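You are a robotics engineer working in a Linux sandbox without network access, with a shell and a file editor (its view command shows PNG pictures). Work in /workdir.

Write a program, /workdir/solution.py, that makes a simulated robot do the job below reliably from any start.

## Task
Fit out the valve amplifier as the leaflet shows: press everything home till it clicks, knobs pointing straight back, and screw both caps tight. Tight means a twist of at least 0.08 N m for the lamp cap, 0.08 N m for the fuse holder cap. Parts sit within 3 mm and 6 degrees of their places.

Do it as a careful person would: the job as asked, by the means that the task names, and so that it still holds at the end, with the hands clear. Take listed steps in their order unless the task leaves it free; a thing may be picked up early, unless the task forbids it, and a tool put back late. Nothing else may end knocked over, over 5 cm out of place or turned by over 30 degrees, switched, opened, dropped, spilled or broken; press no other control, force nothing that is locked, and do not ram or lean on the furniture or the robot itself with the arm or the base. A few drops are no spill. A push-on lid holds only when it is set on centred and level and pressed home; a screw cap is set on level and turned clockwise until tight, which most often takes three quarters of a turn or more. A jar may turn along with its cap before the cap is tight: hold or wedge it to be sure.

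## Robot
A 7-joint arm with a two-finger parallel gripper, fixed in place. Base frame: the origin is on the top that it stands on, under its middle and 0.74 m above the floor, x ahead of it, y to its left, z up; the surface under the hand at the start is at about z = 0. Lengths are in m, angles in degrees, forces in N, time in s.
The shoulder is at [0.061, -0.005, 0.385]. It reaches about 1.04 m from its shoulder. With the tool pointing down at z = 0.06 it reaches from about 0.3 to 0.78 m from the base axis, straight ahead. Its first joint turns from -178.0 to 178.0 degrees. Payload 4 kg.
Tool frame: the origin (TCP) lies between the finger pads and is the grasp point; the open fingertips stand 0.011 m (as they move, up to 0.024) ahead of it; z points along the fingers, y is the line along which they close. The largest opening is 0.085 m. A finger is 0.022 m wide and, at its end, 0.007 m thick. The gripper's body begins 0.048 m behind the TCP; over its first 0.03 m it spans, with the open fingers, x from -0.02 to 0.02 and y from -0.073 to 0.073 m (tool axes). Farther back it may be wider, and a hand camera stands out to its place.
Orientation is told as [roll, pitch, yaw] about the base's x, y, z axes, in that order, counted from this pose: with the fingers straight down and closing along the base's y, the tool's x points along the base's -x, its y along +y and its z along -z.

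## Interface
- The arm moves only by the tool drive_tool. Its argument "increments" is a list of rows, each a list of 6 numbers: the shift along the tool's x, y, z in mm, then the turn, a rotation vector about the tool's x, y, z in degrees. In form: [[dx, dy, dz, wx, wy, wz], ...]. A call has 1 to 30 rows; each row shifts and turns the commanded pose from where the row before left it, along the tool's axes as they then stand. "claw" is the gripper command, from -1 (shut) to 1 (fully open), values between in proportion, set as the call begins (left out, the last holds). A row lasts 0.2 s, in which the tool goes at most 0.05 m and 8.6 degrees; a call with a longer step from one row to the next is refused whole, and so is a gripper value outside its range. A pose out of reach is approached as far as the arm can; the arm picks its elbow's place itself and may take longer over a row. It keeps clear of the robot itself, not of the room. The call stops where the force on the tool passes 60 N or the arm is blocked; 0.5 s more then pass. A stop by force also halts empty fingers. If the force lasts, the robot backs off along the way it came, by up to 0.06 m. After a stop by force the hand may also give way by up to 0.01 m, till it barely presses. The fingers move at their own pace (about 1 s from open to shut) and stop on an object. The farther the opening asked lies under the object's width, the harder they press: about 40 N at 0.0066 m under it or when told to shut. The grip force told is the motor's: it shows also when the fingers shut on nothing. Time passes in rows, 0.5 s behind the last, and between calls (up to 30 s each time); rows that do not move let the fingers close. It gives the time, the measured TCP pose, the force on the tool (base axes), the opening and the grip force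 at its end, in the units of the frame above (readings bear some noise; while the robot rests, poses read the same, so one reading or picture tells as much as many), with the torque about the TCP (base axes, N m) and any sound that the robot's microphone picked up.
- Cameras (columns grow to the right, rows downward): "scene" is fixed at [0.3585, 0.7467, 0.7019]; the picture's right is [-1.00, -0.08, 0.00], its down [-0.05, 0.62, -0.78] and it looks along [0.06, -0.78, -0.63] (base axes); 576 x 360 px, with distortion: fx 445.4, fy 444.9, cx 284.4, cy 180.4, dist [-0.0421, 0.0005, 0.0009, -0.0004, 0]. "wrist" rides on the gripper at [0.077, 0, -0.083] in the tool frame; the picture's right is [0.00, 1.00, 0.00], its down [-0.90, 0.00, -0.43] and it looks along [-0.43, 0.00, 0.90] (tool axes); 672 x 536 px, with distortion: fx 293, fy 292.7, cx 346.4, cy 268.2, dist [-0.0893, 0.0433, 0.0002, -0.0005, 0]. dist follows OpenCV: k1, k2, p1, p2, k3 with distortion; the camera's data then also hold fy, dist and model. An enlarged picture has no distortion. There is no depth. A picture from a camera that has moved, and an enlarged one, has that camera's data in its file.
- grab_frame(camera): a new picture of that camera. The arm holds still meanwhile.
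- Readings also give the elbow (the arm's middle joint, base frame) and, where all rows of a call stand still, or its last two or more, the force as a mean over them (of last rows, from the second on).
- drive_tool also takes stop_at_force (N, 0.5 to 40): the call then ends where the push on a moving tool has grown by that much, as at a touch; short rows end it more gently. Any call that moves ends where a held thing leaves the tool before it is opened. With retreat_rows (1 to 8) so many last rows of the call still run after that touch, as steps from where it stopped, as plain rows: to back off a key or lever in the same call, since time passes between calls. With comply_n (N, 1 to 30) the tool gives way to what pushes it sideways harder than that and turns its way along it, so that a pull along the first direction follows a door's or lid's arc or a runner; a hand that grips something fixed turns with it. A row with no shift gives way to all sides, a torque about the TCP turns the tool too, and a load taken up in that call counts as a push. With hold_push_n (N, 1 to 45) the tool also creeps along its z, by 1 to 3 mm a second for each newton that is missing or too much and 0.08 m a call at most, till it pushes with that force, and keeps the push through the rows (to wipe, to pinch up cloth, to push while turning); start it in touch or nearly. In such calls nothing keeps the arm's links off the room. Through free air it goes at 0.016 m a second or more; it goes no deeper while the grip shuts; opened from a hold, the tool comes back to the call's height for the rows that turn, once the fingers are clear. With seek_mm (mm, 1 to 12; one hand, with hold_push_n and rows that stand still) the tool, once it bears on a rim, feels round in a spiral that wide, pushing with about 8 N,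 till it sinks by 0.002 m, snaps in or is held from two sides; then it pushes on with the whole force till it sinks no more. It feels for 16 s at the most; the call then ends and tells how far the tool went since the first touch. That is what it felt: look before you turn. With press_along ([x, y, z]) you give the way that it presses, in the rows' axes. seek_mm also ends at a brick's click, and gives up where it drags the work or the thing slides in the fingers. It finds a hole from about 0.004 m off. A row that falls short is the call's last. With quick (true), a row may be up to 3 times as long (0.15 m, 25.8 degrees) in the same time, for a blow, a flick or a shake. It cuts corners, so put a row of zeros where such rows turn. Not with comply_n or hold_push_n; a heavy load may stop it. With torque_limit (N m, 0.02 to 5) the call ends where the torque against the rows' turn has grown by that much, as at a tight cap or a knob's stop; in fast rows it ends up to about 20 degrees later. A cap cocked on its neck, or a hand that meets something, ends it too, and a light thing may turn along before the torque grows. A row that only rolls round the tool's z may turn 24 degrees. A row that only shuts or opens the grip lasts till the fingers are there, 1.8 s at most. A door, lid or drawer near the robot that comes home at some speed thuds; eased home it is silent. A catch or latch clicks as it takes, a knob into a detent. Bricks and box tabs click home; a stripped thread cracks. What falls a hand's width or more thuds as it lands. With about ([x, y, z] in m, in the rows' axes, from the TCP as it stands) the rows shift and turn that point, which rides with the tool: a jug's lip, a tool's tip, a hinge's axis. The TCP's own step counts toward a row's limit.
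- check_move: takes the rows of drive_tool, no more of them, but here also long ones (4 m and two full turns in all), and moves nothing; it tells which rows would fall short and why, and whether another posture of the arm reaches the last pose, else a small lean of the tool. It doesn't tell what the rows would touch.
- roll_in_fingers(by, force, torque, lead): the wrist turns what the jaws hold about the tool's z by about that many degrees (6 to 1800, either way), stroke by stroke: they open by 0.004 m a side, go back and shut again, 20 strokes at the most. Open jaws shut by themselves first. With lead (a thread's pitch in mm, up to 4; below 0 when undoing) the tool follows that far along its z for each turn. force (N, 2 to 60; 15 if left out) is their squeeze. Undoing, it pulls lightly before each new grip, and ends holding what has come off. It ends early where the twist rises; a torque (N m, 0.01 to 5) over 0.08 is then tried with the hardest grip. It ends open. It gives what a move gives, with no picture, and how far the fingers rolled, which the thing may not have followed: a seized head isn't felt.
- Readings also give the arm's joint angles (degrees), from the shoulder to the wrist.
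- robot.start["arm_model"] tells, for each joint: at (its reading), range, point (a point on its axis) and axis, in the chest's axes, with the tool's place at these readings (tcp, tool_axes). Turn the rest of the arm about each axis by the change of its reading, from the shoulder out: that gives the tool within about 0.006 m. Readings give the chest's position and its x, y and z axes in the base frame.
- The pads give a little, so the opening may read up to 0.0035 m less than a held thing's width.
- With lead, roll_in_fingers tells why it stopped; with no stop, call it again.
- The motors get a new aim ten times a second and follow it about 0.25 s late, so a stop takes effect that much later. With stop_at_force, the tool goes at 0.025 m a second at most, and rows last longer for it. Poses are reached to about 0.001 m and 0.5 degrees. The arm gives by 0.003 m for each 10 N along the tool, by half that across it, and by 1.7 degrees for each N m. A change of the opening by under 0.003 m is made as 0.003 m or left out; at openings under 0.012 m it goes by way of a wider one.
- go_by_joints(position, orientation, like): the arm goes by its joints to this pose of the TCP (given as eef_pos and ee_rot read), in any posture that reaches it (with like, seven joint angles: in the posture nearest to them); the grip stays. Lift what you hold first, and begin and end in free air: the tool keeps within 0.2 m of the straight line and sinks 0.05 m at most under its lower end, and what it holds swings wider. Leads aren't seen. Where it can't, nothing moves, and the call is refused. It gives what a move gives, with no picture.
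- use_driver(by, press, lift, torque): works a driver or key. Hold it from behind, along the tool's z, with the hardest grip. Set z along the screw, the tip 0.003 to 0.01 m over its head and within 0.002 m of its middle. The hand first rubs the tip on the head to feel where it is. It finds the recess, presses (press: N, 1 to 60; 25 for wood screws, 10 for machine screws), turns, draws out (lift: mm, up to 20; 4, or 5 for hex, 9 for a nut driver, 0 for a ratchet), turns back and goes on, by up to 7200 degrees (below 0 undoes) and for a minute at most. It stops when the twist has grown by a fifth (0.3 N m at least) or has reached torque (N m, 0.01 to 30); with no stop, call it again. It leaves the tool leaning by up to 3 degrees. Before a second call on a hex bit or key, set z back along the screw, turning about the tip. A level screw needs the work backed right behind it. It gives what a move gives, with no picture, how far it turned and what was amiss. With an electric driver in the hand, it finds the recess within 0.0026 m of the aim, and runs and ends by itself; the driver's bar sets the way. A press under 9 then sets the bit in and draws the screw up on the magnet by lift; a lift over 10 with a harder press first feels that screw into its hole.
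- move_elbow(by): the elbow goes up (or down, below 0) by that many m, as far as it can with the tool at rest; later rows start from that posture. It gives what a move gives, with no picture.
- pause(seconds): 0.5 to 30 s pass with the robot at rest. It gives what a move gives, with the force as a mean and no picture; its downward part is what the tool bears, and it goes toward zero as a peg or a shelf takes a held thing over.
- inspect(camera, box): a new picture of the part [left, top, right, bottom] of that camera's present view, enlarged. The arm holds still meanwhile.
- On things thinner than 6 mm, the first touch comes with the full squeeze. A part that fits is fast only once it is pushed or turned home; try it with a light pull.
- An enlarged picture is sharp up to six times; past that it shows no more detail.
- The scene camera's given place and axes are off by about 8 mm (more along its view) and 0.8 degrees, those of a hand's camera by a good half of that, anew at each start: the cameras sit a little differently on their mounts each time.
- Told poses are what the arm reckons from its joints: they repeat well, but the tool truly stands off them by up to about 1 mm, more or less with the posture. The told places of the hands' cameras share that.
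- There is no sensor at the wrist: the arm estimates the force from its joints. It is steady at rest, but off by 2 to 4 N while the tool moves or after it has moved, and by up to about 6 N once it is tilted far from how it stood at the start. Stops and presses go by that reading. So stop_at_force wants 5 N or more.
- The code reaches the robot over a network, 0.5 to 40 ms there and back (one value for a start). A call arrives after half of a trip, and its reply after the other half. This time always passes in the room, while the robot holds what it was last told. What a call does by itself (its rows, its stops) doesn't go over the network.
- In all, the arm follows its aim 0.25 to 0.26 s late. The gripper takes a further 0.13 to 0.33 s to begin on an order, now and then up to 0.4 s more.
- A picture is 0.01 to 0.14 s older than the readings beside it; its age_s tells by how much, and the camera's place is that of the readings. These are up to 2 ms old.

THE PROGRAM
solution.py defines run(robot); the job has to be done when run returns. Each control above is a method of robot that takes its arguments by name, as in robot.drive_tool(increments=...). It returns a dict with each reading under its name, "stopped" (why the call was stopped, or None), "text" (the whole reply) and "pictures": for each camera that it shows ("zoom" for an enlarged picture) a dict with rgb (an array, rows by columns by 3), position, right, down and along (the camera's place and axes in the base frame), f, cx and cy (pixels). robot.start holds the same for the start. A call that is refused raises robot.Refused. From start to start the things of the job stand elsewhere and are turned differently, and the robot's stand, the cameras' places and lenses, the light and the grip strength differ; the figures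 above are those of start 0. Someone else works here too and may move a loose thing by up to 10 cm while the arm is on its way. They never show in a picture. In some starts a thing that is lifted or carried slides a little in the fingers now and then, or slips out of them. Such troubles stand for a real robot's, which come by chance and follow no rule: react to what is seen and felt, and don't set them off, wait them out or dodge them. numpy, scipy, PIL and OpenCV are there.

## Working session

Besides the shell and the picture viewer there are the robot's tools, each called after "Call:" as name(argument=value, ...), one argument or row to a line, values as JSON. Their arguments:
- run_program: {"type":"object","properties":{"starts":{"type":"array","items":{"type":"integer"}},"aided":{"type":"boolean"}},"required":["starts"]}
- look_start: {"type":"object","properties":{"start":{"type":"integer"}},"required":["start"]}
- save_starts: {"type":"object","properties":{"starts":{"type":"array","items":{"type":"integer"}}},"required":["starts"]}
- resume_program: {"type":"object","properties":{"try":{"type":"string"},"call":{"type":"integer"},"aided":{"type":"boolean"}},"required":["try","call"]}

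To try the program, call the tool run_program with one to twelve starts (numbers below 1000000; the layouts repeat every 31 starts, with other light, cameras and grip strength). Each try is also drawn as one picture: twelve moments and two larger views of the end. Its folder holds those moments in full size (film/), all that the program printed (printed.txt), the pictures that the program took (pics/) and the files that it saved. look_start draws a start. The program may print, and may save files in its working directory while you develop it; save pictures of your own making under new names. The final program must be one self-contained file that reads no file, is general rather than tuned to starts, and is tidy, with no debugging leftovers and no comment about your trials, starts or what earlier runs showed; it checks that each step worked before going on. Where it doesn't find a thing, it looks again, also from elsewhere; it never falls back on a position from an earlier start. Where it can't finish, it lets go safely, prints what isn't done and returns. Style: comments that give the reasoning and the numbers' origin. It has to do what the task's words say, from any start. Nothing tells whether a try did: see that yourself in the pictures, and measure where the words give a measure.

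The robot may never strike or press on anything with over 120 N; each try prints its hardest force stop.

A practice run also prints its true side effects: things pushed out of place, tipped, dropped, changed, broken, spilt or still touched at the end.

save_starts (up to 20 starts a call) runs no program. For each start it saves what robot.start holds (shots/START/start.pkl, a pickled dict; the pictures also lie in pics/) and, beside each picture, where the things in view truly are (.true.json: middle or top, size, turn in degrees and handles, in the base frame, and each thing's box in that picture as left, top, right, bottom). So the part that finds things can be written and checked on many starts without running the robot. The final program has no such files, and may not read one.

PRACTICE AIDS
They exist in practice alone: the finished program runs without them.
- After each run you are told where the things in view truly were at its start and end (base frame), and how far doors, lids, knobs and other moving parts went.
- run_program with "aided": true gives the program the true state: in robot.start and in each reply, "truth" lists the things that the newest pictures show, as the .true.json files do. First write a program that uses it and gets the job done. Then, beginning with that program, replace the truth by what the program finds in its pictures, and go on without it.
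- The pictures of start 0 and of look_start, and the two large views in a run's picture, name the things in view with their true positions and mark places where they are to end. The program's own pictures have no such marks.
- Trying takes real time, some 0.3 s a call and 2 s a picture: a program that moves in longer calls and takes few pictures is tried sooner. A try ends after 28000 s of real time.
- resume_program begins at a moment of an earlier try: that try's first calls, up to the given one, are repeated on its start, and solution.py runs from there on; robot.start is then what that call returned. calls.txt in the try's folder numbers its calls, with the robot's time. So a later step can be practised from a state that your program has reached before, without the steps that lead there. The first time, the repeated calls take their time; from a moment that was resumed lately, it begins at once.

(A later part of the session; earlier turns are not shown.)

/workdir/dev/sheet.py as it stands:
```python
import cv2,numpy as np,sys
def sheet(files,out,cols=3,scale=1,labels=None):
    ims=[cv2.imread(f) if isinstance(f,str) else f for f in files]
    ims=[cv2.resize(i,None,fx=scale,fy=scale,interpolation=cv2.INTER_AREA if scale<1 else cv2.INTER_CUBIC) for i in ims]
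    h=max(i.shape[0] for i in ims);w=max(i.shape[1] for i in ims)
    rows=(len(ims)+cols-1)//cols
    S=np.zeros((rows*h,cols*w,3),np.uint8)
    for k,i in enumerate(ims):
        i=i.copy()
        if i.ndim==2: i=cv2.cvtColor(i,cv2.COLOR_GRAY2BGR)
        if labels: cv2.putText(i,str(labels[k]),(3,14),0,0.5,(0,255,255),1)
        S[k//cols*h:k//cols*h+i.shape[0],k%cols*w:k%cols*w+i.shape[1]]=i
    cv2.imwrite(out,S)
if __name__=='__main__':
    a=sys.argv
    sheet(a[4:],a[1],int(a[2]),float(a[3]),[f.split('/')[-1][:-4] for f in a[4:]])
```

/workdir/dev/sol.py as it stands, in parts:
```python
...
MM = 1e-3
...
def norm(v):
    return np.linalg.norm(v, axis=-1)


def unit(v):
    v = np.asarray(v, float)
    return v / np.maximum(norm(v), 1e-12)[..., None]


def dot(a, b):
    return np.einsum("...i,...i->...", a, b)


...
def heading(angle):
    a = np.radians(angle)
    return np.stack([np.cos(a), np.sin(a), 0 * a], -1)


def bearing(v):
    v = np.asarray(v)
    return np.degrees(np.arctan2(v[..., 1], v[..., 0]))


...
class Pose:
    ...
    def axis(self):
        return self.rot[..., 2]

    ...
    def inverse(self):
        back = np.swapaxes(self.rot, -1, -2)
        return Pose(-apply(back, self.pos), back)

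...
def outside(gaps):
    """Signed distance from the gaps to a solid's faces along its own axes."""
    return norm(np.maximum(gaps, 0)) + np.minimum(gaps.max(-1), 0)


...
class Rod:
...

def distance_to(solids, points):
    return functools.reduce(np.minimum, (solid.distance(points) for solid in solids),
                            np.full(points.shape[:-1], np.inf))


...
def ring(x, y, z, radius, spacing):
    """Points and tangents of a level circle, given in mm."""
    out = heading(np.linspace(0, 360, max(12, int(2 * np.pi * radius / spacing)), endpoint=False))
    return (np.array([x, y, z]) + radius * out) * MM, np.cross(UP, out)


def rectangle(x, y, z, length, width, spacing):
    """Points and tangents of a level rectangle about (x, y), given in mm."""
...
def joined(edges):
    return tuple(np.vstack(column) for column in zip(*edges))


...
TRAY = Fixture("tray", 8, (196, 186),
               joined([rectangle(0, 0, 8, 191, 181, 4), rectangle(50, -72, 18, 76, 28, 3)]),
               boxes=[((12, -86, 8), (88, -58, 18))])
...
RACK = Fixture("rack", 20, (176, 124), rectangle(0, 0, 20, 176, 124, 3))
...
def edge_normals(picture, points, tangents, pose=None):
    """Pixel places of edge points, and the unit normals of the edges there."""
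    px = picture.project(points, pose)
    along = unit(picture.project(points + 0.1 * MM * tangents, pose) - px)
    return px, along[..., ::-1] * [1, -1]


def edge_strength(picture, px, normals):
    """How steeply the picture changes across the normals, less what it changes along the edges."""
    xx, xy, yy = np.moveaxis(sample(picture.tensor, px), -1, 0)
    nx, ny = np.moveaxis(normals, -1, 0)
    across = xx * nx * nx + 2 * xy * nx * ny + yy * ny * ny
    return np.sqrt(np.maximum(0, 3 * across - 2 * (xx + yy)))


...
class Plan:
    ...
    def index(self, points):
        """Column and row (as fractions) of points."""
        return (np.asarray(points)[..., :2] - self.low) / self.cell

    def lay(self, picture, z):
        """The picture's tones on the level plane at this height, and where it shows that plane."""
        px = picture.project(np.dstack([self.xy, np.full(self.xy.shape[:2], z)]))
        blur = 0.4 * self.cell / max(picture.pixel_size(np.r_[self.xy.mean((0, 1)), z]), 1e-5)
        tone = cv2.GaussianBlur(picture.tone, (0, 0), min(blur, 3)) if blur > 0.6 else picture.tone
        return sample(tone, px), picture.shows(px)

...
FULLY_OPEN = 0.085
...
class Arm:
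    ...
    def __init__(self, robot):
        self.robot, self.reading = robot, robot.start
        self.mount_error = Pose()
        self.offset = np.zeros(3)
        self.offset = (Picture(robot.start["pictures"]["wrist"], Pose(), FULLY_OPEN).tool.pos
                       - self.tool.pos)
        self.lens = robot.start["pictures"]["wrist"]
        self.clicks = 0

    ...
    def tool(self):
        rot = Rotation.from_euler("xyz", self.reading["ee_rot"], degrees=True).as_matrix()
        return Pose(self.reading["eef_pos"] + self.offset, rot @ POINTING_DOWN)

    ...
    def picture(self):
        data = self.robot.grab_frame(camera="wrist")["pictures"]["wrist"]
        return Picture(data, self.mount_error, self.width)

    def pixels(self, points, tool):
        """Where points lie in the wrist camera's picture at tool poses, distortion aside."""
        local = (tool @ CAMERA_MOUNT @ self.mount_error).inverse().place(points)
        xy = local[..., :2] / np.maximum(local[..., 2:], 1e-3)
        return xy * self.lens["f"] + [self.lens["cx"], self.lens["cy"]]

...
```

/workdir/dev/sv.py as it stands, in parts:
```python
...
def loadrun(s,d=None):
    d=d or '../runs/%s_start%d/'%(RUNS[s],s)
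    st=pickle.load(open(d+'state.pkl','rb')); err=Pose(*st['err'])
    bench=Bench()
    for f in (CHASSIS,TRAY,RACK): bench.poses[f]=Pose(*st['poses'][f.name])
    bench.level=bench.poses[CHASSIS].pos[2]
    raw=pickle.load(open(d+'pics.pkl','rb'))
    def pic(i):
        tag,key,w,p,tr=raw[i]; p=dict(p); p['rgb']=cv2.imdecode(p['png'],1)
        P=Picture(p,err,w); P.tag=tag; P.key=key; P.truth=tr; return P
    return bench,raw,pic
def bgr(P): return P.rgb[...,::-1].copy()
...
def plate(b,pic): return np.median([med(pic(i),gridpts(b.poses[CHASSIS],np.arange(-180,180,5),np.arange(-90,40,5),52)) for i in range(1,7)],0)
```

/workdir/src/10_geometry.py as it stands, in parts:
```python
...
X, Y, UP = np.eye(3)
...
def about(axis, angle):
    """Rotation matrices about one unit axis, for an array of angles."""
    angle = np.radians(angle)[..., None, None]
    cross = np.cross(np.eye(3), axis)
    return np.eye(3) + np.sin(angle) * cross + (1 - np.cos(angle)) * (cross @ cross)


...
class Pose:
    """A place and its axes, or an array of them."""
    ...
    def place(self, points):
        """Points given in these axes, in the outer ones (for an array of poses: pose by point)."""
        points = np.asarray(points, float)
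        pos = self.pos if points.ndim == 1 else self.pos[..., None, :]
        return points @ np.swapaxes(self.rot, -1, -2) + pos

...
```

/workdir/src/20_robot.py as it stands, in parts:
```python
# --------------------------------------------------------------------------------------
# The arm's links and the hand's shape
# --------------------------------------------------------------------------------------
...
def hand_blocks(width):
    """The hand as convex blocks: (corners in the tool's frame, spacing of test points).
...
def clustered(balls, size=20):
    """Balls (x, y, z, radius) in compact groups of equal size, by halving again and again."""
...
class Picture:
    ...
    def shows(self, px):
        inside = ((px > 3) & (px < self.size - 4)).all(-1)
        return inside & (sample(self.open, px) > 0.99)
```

View /workdir/view/a.png

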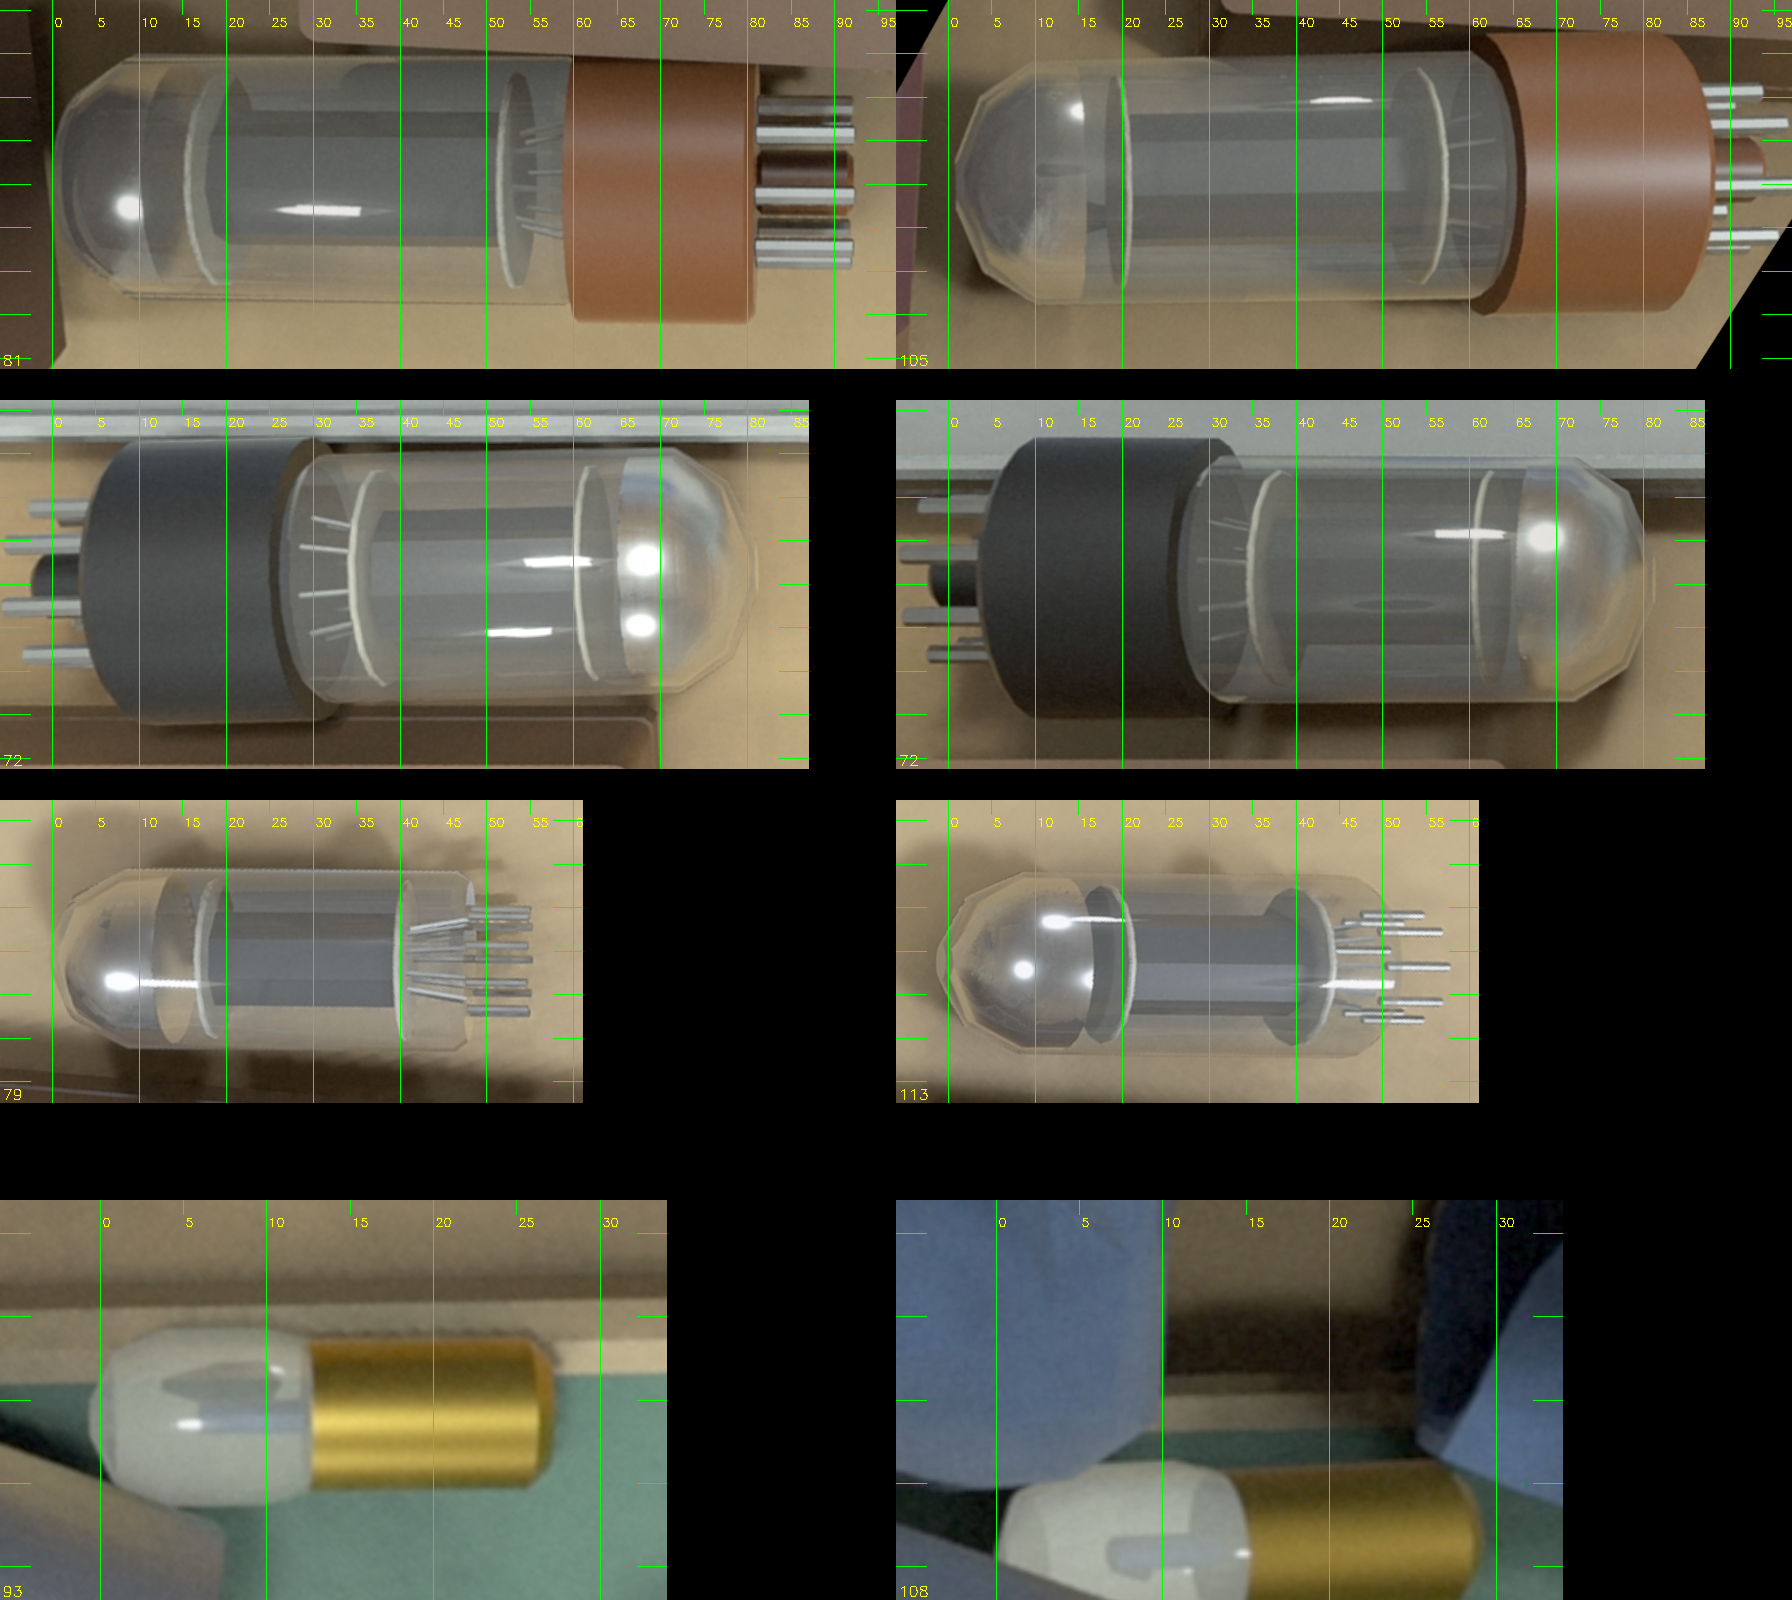

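```bash
cd /workdir/dev; python3 -c "
from sv import *
from scipy.optimize import minimize
for s in (22,13,9,10):
    b,raw,pic=loadrun(s)
    for fx,ids,L,W,z in ((TRAY,(16,18,20,22),191,181,8),(RACK,(8,10,12,14),176,124,20)):
        Ps=[pic(i) for i in ids if raw[i][0]==fx.name]; pose=b.poses[fx]
        def sc(l,w,z,x=0,y=0,q=(0,0,0)):
            p,t=rectangle(x+q[0],y+q[1],z,l,w,4); S=0; ps=pose@Pose(rot=about(UP,q[2]))
            for P in Ps:
                px,n=edge_normals(P,ps.place(p),t@ps.rot.T); S+=np.sqrt(edge_strength(P,px,n))[P.shows(px)].mean()
            return S/len(Ps)
        best=[]
        for d in np.arange(-4,8,1.):
            r=minimize(lambda v:-sc(v[0],v[1],v[2],q=v[3:]),[L+d,W+d,z,0,0,0],method='Powell',options=dict(xtol=1e-2,ftol=1e-3,direc=np.diag([.5,.5,.5,.3,.3,.1])),bounds=[(L+d-1.5,L+d+1.5),(W+d-1.5,W+d+1.5),(z-2.5,z+2),(-1,1),(-1,1),(-.5,.5)])
            best.append((round(-r.fun,2),*r.x[:3].round(1)))
        print(s,fx.name,'lvl %.1f'%(b.level*1e3),[tuple(map(float,x)) for x in sorted(best)[::-1][:4]])
"
```

```text
22 tray lvl 0.5 [(1.09, 192.2, 182.4, 7.4), (1.08, 192.5, 182.6, 7.0), (1.08, 192.2, 182.4, 7.3), (1.08, 192.2, 182.4, 7.3)]
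22 rack lvl 0.5 [(0.9, 176.9, 124.6, 18.6), (0.9, 176.9, 124.6, 18.6), (0.9, 176.8, 124.6, 18.7), (0.89, 176.5, 124.5, 18.8)]
13 tray lvl -0.7 [(0.98, 191.6, 181.8, 8.3), (0.98, 191.6, 181.7, 8.3), (0.98, 191.6, 181.6, 8.3), (0.98, 191.5, 181.5, 8.5)]
13 rack lvl -0.7 [(0.88, 176.0, 124.0, 20.0), (0.88, 176.0, 124.0, 20.0), (0.88, 176.0, 124.0, 20.0), (0.84, 176.5, 124.5, 19.6)]
9 tray lvl 0.5 [(1.02, 191.8, 181.9, 8.0), (1.02, 191.8, 181.9, 8.0), (1.02, 191.8, 181.9, 8.0), (1.01, 191.5, 181.5, 8.3)]
9 rack lvl 0.5 [(0.89, 176.1, 124.0, 19.8), (0.89, 176.1, 124.0, 19.8), (0.89, 176.1, 123.9, 19.8), (0.86, 176.5, 124.5, 19.4)]
10 tray lvl -0.1 [(1.06, 191.6, 181.5, 8.4), (1.06, 191.6, 181.5, 8.3), (1.06, 191.6, 181.4, 8.5), (1.06, 191.5, 181.5, 8.5)]
10 rack lvl -0.1 [(0.88, 175.5, 123.8, 20.5), (0.88, 175.4, 123.6, 20.7), (0.88, 175.4, 123.5, 20.7), (0.88, 175.4, 123.5, 20.7)]
```

```bash
cd /workdir && python3 - <<'EOF'
import re
s=open('src/20_robot.py').read()
i=s.index('# --------------------------------------------------------------------------------------\n# Pictures')
open('src/20_robot.py','w').write(s[:i])
t=open('src/30_things.py').read()
t=t.replace("rectangle(0, 0, 8, 191, 181, 4)","rectangle(0, 0, 8, 192, 182, 4)")
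t=t.replace('''def distance_to(solids, points):''','''class Turned:
    def __init__(self, frame, radii, heights):
        """A shape turned about the frame's z, in mm. Its distances are rough but right in sign."""
        self.pose, self.radii, self.heights = frame, radii * MM, heights * MM

    def distance(self, points):
        local = self.pose.local(points)
        z, half = local[..., 2], self.heights[-1] / 2
        return outside(np.stack([norm(local[..., :2]) - np.interp(z, self.heights, self.radii),
                                 np.abs(z - half) - half], -1))


def distance_to(solids, points):''')
open('src/30_things.py','w').write(t)
EOF
cat > src/25_pictures.py <<'EOF'
# --------------------------------------------------------------------------------------
# Pictures
# --------------------------------------------------------------------------------------

# The wrist camera as it is told, in the tool's frame (columns: right, down, along).
CAMERA_MOUNT = Pose([0.077, 0, -0.083], about(Y, -25.47) @ about(UP, 90))

# Colours are judged after the chassis's cream plate has been balanced to PLATE_RGB. A hue is
# 100 * log(red / green) and 100 * log(blue / green); shade moves it along the line given here.
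PLATE_RGB = np.array([175, 170, 137])
HUES = {"grey": ((-7, 4), (5, -12)), "brass": ((10, -62), (38, -160)), "rust": ((40, -42), (55, -65)),
        "red": ((75, 0), (170, 0)), "wood": ((13, -32), (40, -88)), "rack": ((18, -19), (33, -48)),
        "felt": ((-19, -22), (-45, -17)), "cloth": ((-21, 24), (-65, 70)),
        "maroon": ((28, 0), (55, -15)), "plate": ((3, -24), (8, -32))}
GREY, BRASS, RUST, RED, WOOD, BLACK = range(6)  # a picture's tints: the first five hues, and black
HUE_RANGE = 170


@functools.cache
def hue_table():
    """For each hue, how far it belongs to each of the first five surfaces (0 to 1)."""
    steps = np.arange(-HUE_RANGE, HUE_RANGE + 1)
    hues = np.stack(np.meshgrid(steps, steps, indexing="ij"), -1)[:, :, None]
    start, end = np.moveaxis(np.array(list(HUES.values()), float), 1, 0)
    share = np.clip(dot(hues - start, end - start) / dot(end - start, end - start), 0, 1)
    likeness = np.exp(-norm(hues - start - share[..., None] * (end - start)) / 3)
    return (likeness / likeness.sum(-1, keepdims=True))[..., :BLACK].astype(np.float32)


def sample(image, px):
    """Bilinear samples of an image at pixel places of any array shape; 0 outside it."""
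    flat = px.reshape(-1, 2).astype(np.float32)
    padded = np.zeros((-(-max(len(flat), 1) // 256) * 256, 2), np.float32)
    padded[:len(flat)] = flat
    values = cv2.remap(image, padded.reshape(-1, 256, 2), None, cv2.INTER_LINEAR)
    return values.reshape(len(padded), -1)[:len(flat)].reshape(px.shape[:-1] + image.shape[2:])


@dataclass
class Calibration:
    mount_error: Pose = field(default_factory=Pose)  # takes the told camera pose to the true one
    plate_rgb: tuple = tuple(PLATE_RGB)              # the plate's colour in today's light


class Picture:
    """A picture from the wrist camera, taken with the fingers `width` apart."""

    def __init__(self, data, calibration, width):
        self.rgb, self.calibration = np.asarray(data["rgb"]), calibration
        axes = np.stack([data["right"], data["down"], data["along"]], -1)
        self.told = Pose(data["position"], Rotation.from_matrix(axes).as_matrix())
        self.tool = self.told @ CAMERA_MOUNT.inverse()
        self.pose = self.told @ calibration.mount_error
        self.focal = np.array([data["f"], data.get("fy", data["f"])])
        self.centre = np.array([data["cx"], data["cy"]]) - 0.5  # told from the pixels' corners
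        self.dist = np.array(data.get("dist", np.zeros(5)), float)
        self.size = np.array(self.rgb.shape[1::-1])
        self.hand = [self.tool.place(corners) for corners, _ in hand_blocks(width)[:12]]
        self.open = self.mask(self.hand, 3 * MM)
        tone = self.tone()
        dx, dy = (cv2.Sobel(tone, -1, *order, scale=1 / 8) for order in ((1, 0), (0, 1)))
        self.tensor = np.dstack([dot(dx, dx), dot(dx, dy), dot(dy, dy)])
        self.grain = max(float(np.median(np.sqrt(self.tensor[..., 0] + self.tensor[..., 2]))), 0.03)

    def tone(self):
        """The square root of the brightness, which evens out edges in shade and in glare."""
        return cv2.GaussianBlur(np.sqrt(self.rgb.astype(np.float32)), (0, 0), 0.7)

    @functools.cached_property
    def tints(self):
        """For each pixel, how grey, brass, rust, red, wood and black it is (0 to 255)."""
        rgb = cv2.GaussianBlur(self.rgb.astype(np.float32), (0, 0), 0.8)
        rgb *= PLATE_RGB / self.calibration.plate_rgb
        logs = 100 * np.log(rgb + 5)  # the 5 keeps grain from colouring dark places
        red, blue = (np.clip(logs[..., k] - logs[..., 1], -HUE_RANGE, HUE_RANGE).round().astype(int)
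                     for k in (0, 2))
        tints = hue_table()[red + HUE_RANGE, blue + HUE_RANGE]
        black = tints[..., GREY] * np.clip((85 - rgb[..., 1]) / 30, 0, 1)
        return (255 * np.dstack([tints, black])).astype(np.uint8)

    def project(self, points, pose=None):
        local = (pose or self.pose).local(points)
        xy = np.clip(local[..., :2] / np.maximum(local[..., 2:], 1e-3), -3, 3)
        if self.dist.any():
            k1, k2, p1, p2 = self.dist[:4]
            r2 = np.minimum(dot(xy, xy), 3)[..., None]
            xy = xy * (1 + k1 * r2 + k2 * r2 ** 2 + 2 * (xy @ [p2, p1])[..., None]) + r2 * [p2, p1]
        return xy * self.focal + self.centre

    def pixel_size(self, point):
        return self.pose.local(point)[..., 2] / self.focal[0]

    def mask(self, bodies, margin):
        """255 where the picture is not covered by convex bodies, each given by its corners."""
        mask = np.zeros(self.rgb.shape[:2], np.uint8)
        mask[4:-4, 4:-4] = 255
        for corners in bodies:
            points = (corners[:, None] + margin * np.vstack([np.eye(3), -np.eye(3)])).reshape(-1, 3)
            px = self.project(points[self.pose.local(points)[:, 2] > 5 * MM])
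            if len(px) > 2:
                cv2.fillConvexPoly(mask, cv2.convexHull(px.round().astype(np.int32)), 0)
        return mask

    def shows(self, px):
        return sample(self.open, px) == 255


EOF
cat > src/35_parts.py <<'EOF'
@dataclass(eq=False)
class Kind:
    """A kind of part. All are turned shapes; a part's frame has its origin at the foot (the end
    that goes in) and z toward the top. A knob's x is its pointer."""
    name: str
    profile: list  # (radius, height) from the foot to the top
    rims: list     # (radius, height) of the circles that show as edges
    bands: list    # (tint, from height, to height)

    def __post_init__(self):
        self.radii, self.heights = np.array(self.profile, float).T
        self.length, self.radius = self.heights[-1], self.radii.max()
        self.spacing = self.radius / 5
        self.rim_edges = joined([ring(0, 0, z, r, self.spacing) for r, z in self.rims])
        # Points along the closed profile, with their normals: radius, height, outward, upward.
        corners, contour = np.array([(0, 0), *self.profile, (0, self.length)], float), []
        for a, b in zip(corners, corners[1:]):
            count = int(np.ceil(norm(b - a) / self.spacing))
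            contour += [(*(a + (b - a) * (k + 0.5) / count), *(unit(b - a)[::-1] * [1, -1]))
                        for k in range(count)]
        self.contour = np.array(contour)
        skin = []  # points and normals all over the surface, and the band that each is in
        for r, z, outward, upward in self.contour:
            points = ring(0, 0, z, r, self.spacing)[0]
            band = next((k for k, (_, low, high) in enumerate(self.bands) if low <= z <= high), -1)
            skin.append((points, unit(points * [1, 1, 0]) * outward + UP * upward,
                         np.full((len(points), 1), band)))
        self.skin = joined(skin)
        levels = np.unique(np.r_[self.heights, np.arange(0, self.length, 7)])
        self.hull = np.vstack([ring(0, 0, z, self.radius_at(z - 1e-6, z + 1e-6), 7)[0] for z in levels])
        self.balls = clustered(np.c_[self.hull, np.zeros(len(self.hull))])

    def radius_at(self, *heights):
        return np.max([np.interp(z, self.heights, self.radii, 0, 0) for z in heights], 0)

    def solids(self, pose):
        """Cylinders that enclose the part, one from each step of the profile to the next."""
        steps = [0, *self.heights[1:][np.diff(self.heights) == 0], self.length]
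        return [Rod(pose, 0, 0, self.radius_at(*np.linspace(low + 0.1, high - 0.1, 9)), low, high)
                for low, high in zip(steps, steps[1:])]

    def shape(self, pose=Pose()):
        return Turned(pose, self.radii, self.heights)

    def edges(self, eye):
        """Points and tangents of the rims, and of the two flanks as an eye there sees them."""
        r, z, outward, upward = self.contour[self.contour[:, 2] > 0.3].T
        facing = (r - upward / outward * (eye[2] / MM - z)) / max(norm(eye[:2]) / MM, 1e-3)
        r, z, outward, upward, facing = (a[np.abs(facing) < 0.9, None]
                                         for a in (r, z, outward, upward, facing))
        sides = [heading(bearing(eye) + way * np.degrees(np.arccos(facing[:, 0]))) for way in (1, -1)]
        return joined([self.rim_edges] + [((r * side + z * UP) * MM, outward * UP - upward * side)
                                          for side in sides])


def valve(name, length):
    """The large valves differ only in length and in the colour of the base."""
    return functools.partial(
        Kind, name, [(9.8, 0), (9.8, 11), (16, 11), (16, 32), (14.2, 32), (14.2, length - 9),
                     (10, length - 3), (2, length)],
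        [(16, 11.5), (16, 31.5), (12.6, 38.3), (12.6, length - 17.8)])


KNOB = Kind("knob", [(12.2, 0), (12.2, 2.5), (10.3, 2.5), (10.1, 18)],
            [(12.2, 1.2), (10, 18)], [(BLACK, 0, 18)])
FUSE = Kind("fuse", [(3.15, 0), (3.15, 32)],
            [(3.15, 0), (3.15, 6), (3.15, 26), (3.15, 32)], [(GREY, 0, 32)])
BULB = Kind("bulb", [(4.6, 0), (4.6, 13.5), (5, 13.5), (5.3, 15.5), (5.3, 21.5), (4.2, 25), (1.5, 26.5)],
            [(4.6, 0), (4.7, 13.5)], [(BRASS, 0, 13), (GREY, 14, 26.5)])
FUSE_CAP = Kind("fuse cap", [(10.4, 0), (10.4, 20.4)],
                [(10.4, 0), (7.3, 0), (10.2, 20.4)], [(BLACK, 0, 20.4)])
LAMP_CAP = Kind("lamp cap", [(11.3, 0), (11.3, 22), (10.2, 22), (10, 24.5), (7.2, 28), (2, 30)],
                [(11.3, 0), (8.3, 0), (10.8, 22)], [(GREY, 0, 21), (RED, 22.5, 30)])
PREAMP = Kind("preamp valve", [(6.4, 0), (6.4, 7), (10.3, 7), (10.3, 47), (7.3, 52.3), (1.5, 55)],
              [(10, 7), (9, 14.5), (9, 37)], [(GREY, 12, 55)])
SHIELD = Kind("shield", [(14.4, 0), (14.4, 62)], [(14.4, 0), (14.4, 62), (6, 62)], [(GREY, 0, 62)])
POWER = valve("power valve", 81)([(BLACK, 11, 32), (GREY, 36, 81)])
RECTIFIER = valve("rectifier", 91)([(RUST, 11, 32), (GREY, 36, 91)])


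@dataclass(eq=False)
class Part:
    kind: Kind
    pose: Pose
    fitted: bool = False

    @property
    def middle(self):
        return self.pose.place([0, 0, self.kind.length / 2 * MM])

    @property
    def top(self):
        return self.pose.place([0, 0, self.kind.length * MM])

    @property
    def lying(self):
        return abs(self.pose.axis[2]) < 0.7


EOF
python3 - <<'EOF'
s=open('/workdir/src/40_vision.py').read()
s=s.replace("tone = cv2.GaussianBlur(picture.tone, (0, 0), min(blur, 3)) if blur > 0.6 else picture.tone","tone = cv2.GaussianBlur(picture.tone(), (0, 0), np.clip(blur, 0.1, 3))")
open('/workdir/src/40_vision.py','w').write(s)
s=open('/workdir/src/50_arm.py').read()
s=s.replace("self.mount_error = Pose()","self.calibration = Calibration()").replace('["wrist"], Pose(), FULLY_OPEN','["wrist"], self.calibration, FULLY_OPEN').replace("Picture(data, self.mount_error,","Picture(data, self.calibration,").replace("@ self.mount_error)","@ self.calibration.mount_error)")
open('/workdir/src/50_arm.py','w').write(s)
s=open('/workdir/dev/sv.py').read()
s=s.replace("err=Pose(*st['err'])","err=Calibration(Pose(*st['err']))").replace("    return bench,raw,pic","    err.plate_rgb=tuple(st['plate']) if 'plate' in st else tuple(plate(bench,pic))\n    return bench,raw,pic")
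open('/workdir/dev/sv.py','w').write(s)
EOF
cat > build.sh <<'EOF'
#!/bin/bash
cd /workdir; cat src/*.py > dev/sol.py; [ "$1" = "-n" ] || cat src/*.py "$@" > solution.py
EOF
./build.sh -n; cd dev; python3 -c "
from sv import *
t=time.time()
ims=[];lab=[]
for s,ids in ((26,(38,42,56)),(25,(30,)),(17,(18,10)),(19,(17,)),(13,(16,))):
    b,raw,pic=loadrun(s)
    for i in ids:
        P=pic(i); t=time.time(); T=P.tints/255.; dt=time.time()-t
        col=np.array([(255,255,255),(0,255,255),(0,100,255),(0,0,255),(30,60,80),(0,-255,-255)])
        ims.append(np.clip(T@col,0,255).astype(np.uint8)); lab.append('%d %d'%(s,i))
print(dt, sample(P.tints,np.array([[10.,10]])), [(k.name,len(k.skin[0]),len(k.rim_edges[0]),len(k.hull)) for k in (KNOB,FUSE,BULB,PREAMP,SHIELD,POWER)])
sheet(ims,'../view/a.png',4,0.6,lab)
"
```

```text
0.01364898681640625 [[ 1  0  0  0 30  0]] [('knob', 438, 56, 60), ('fuse', 1757, 124, 72), ('bulb', 889, 54, 108), ('preamp valve', 948, 84, 132), ('shield', 858, 75, 120), ('power valve', 898, 110, 214)]
```

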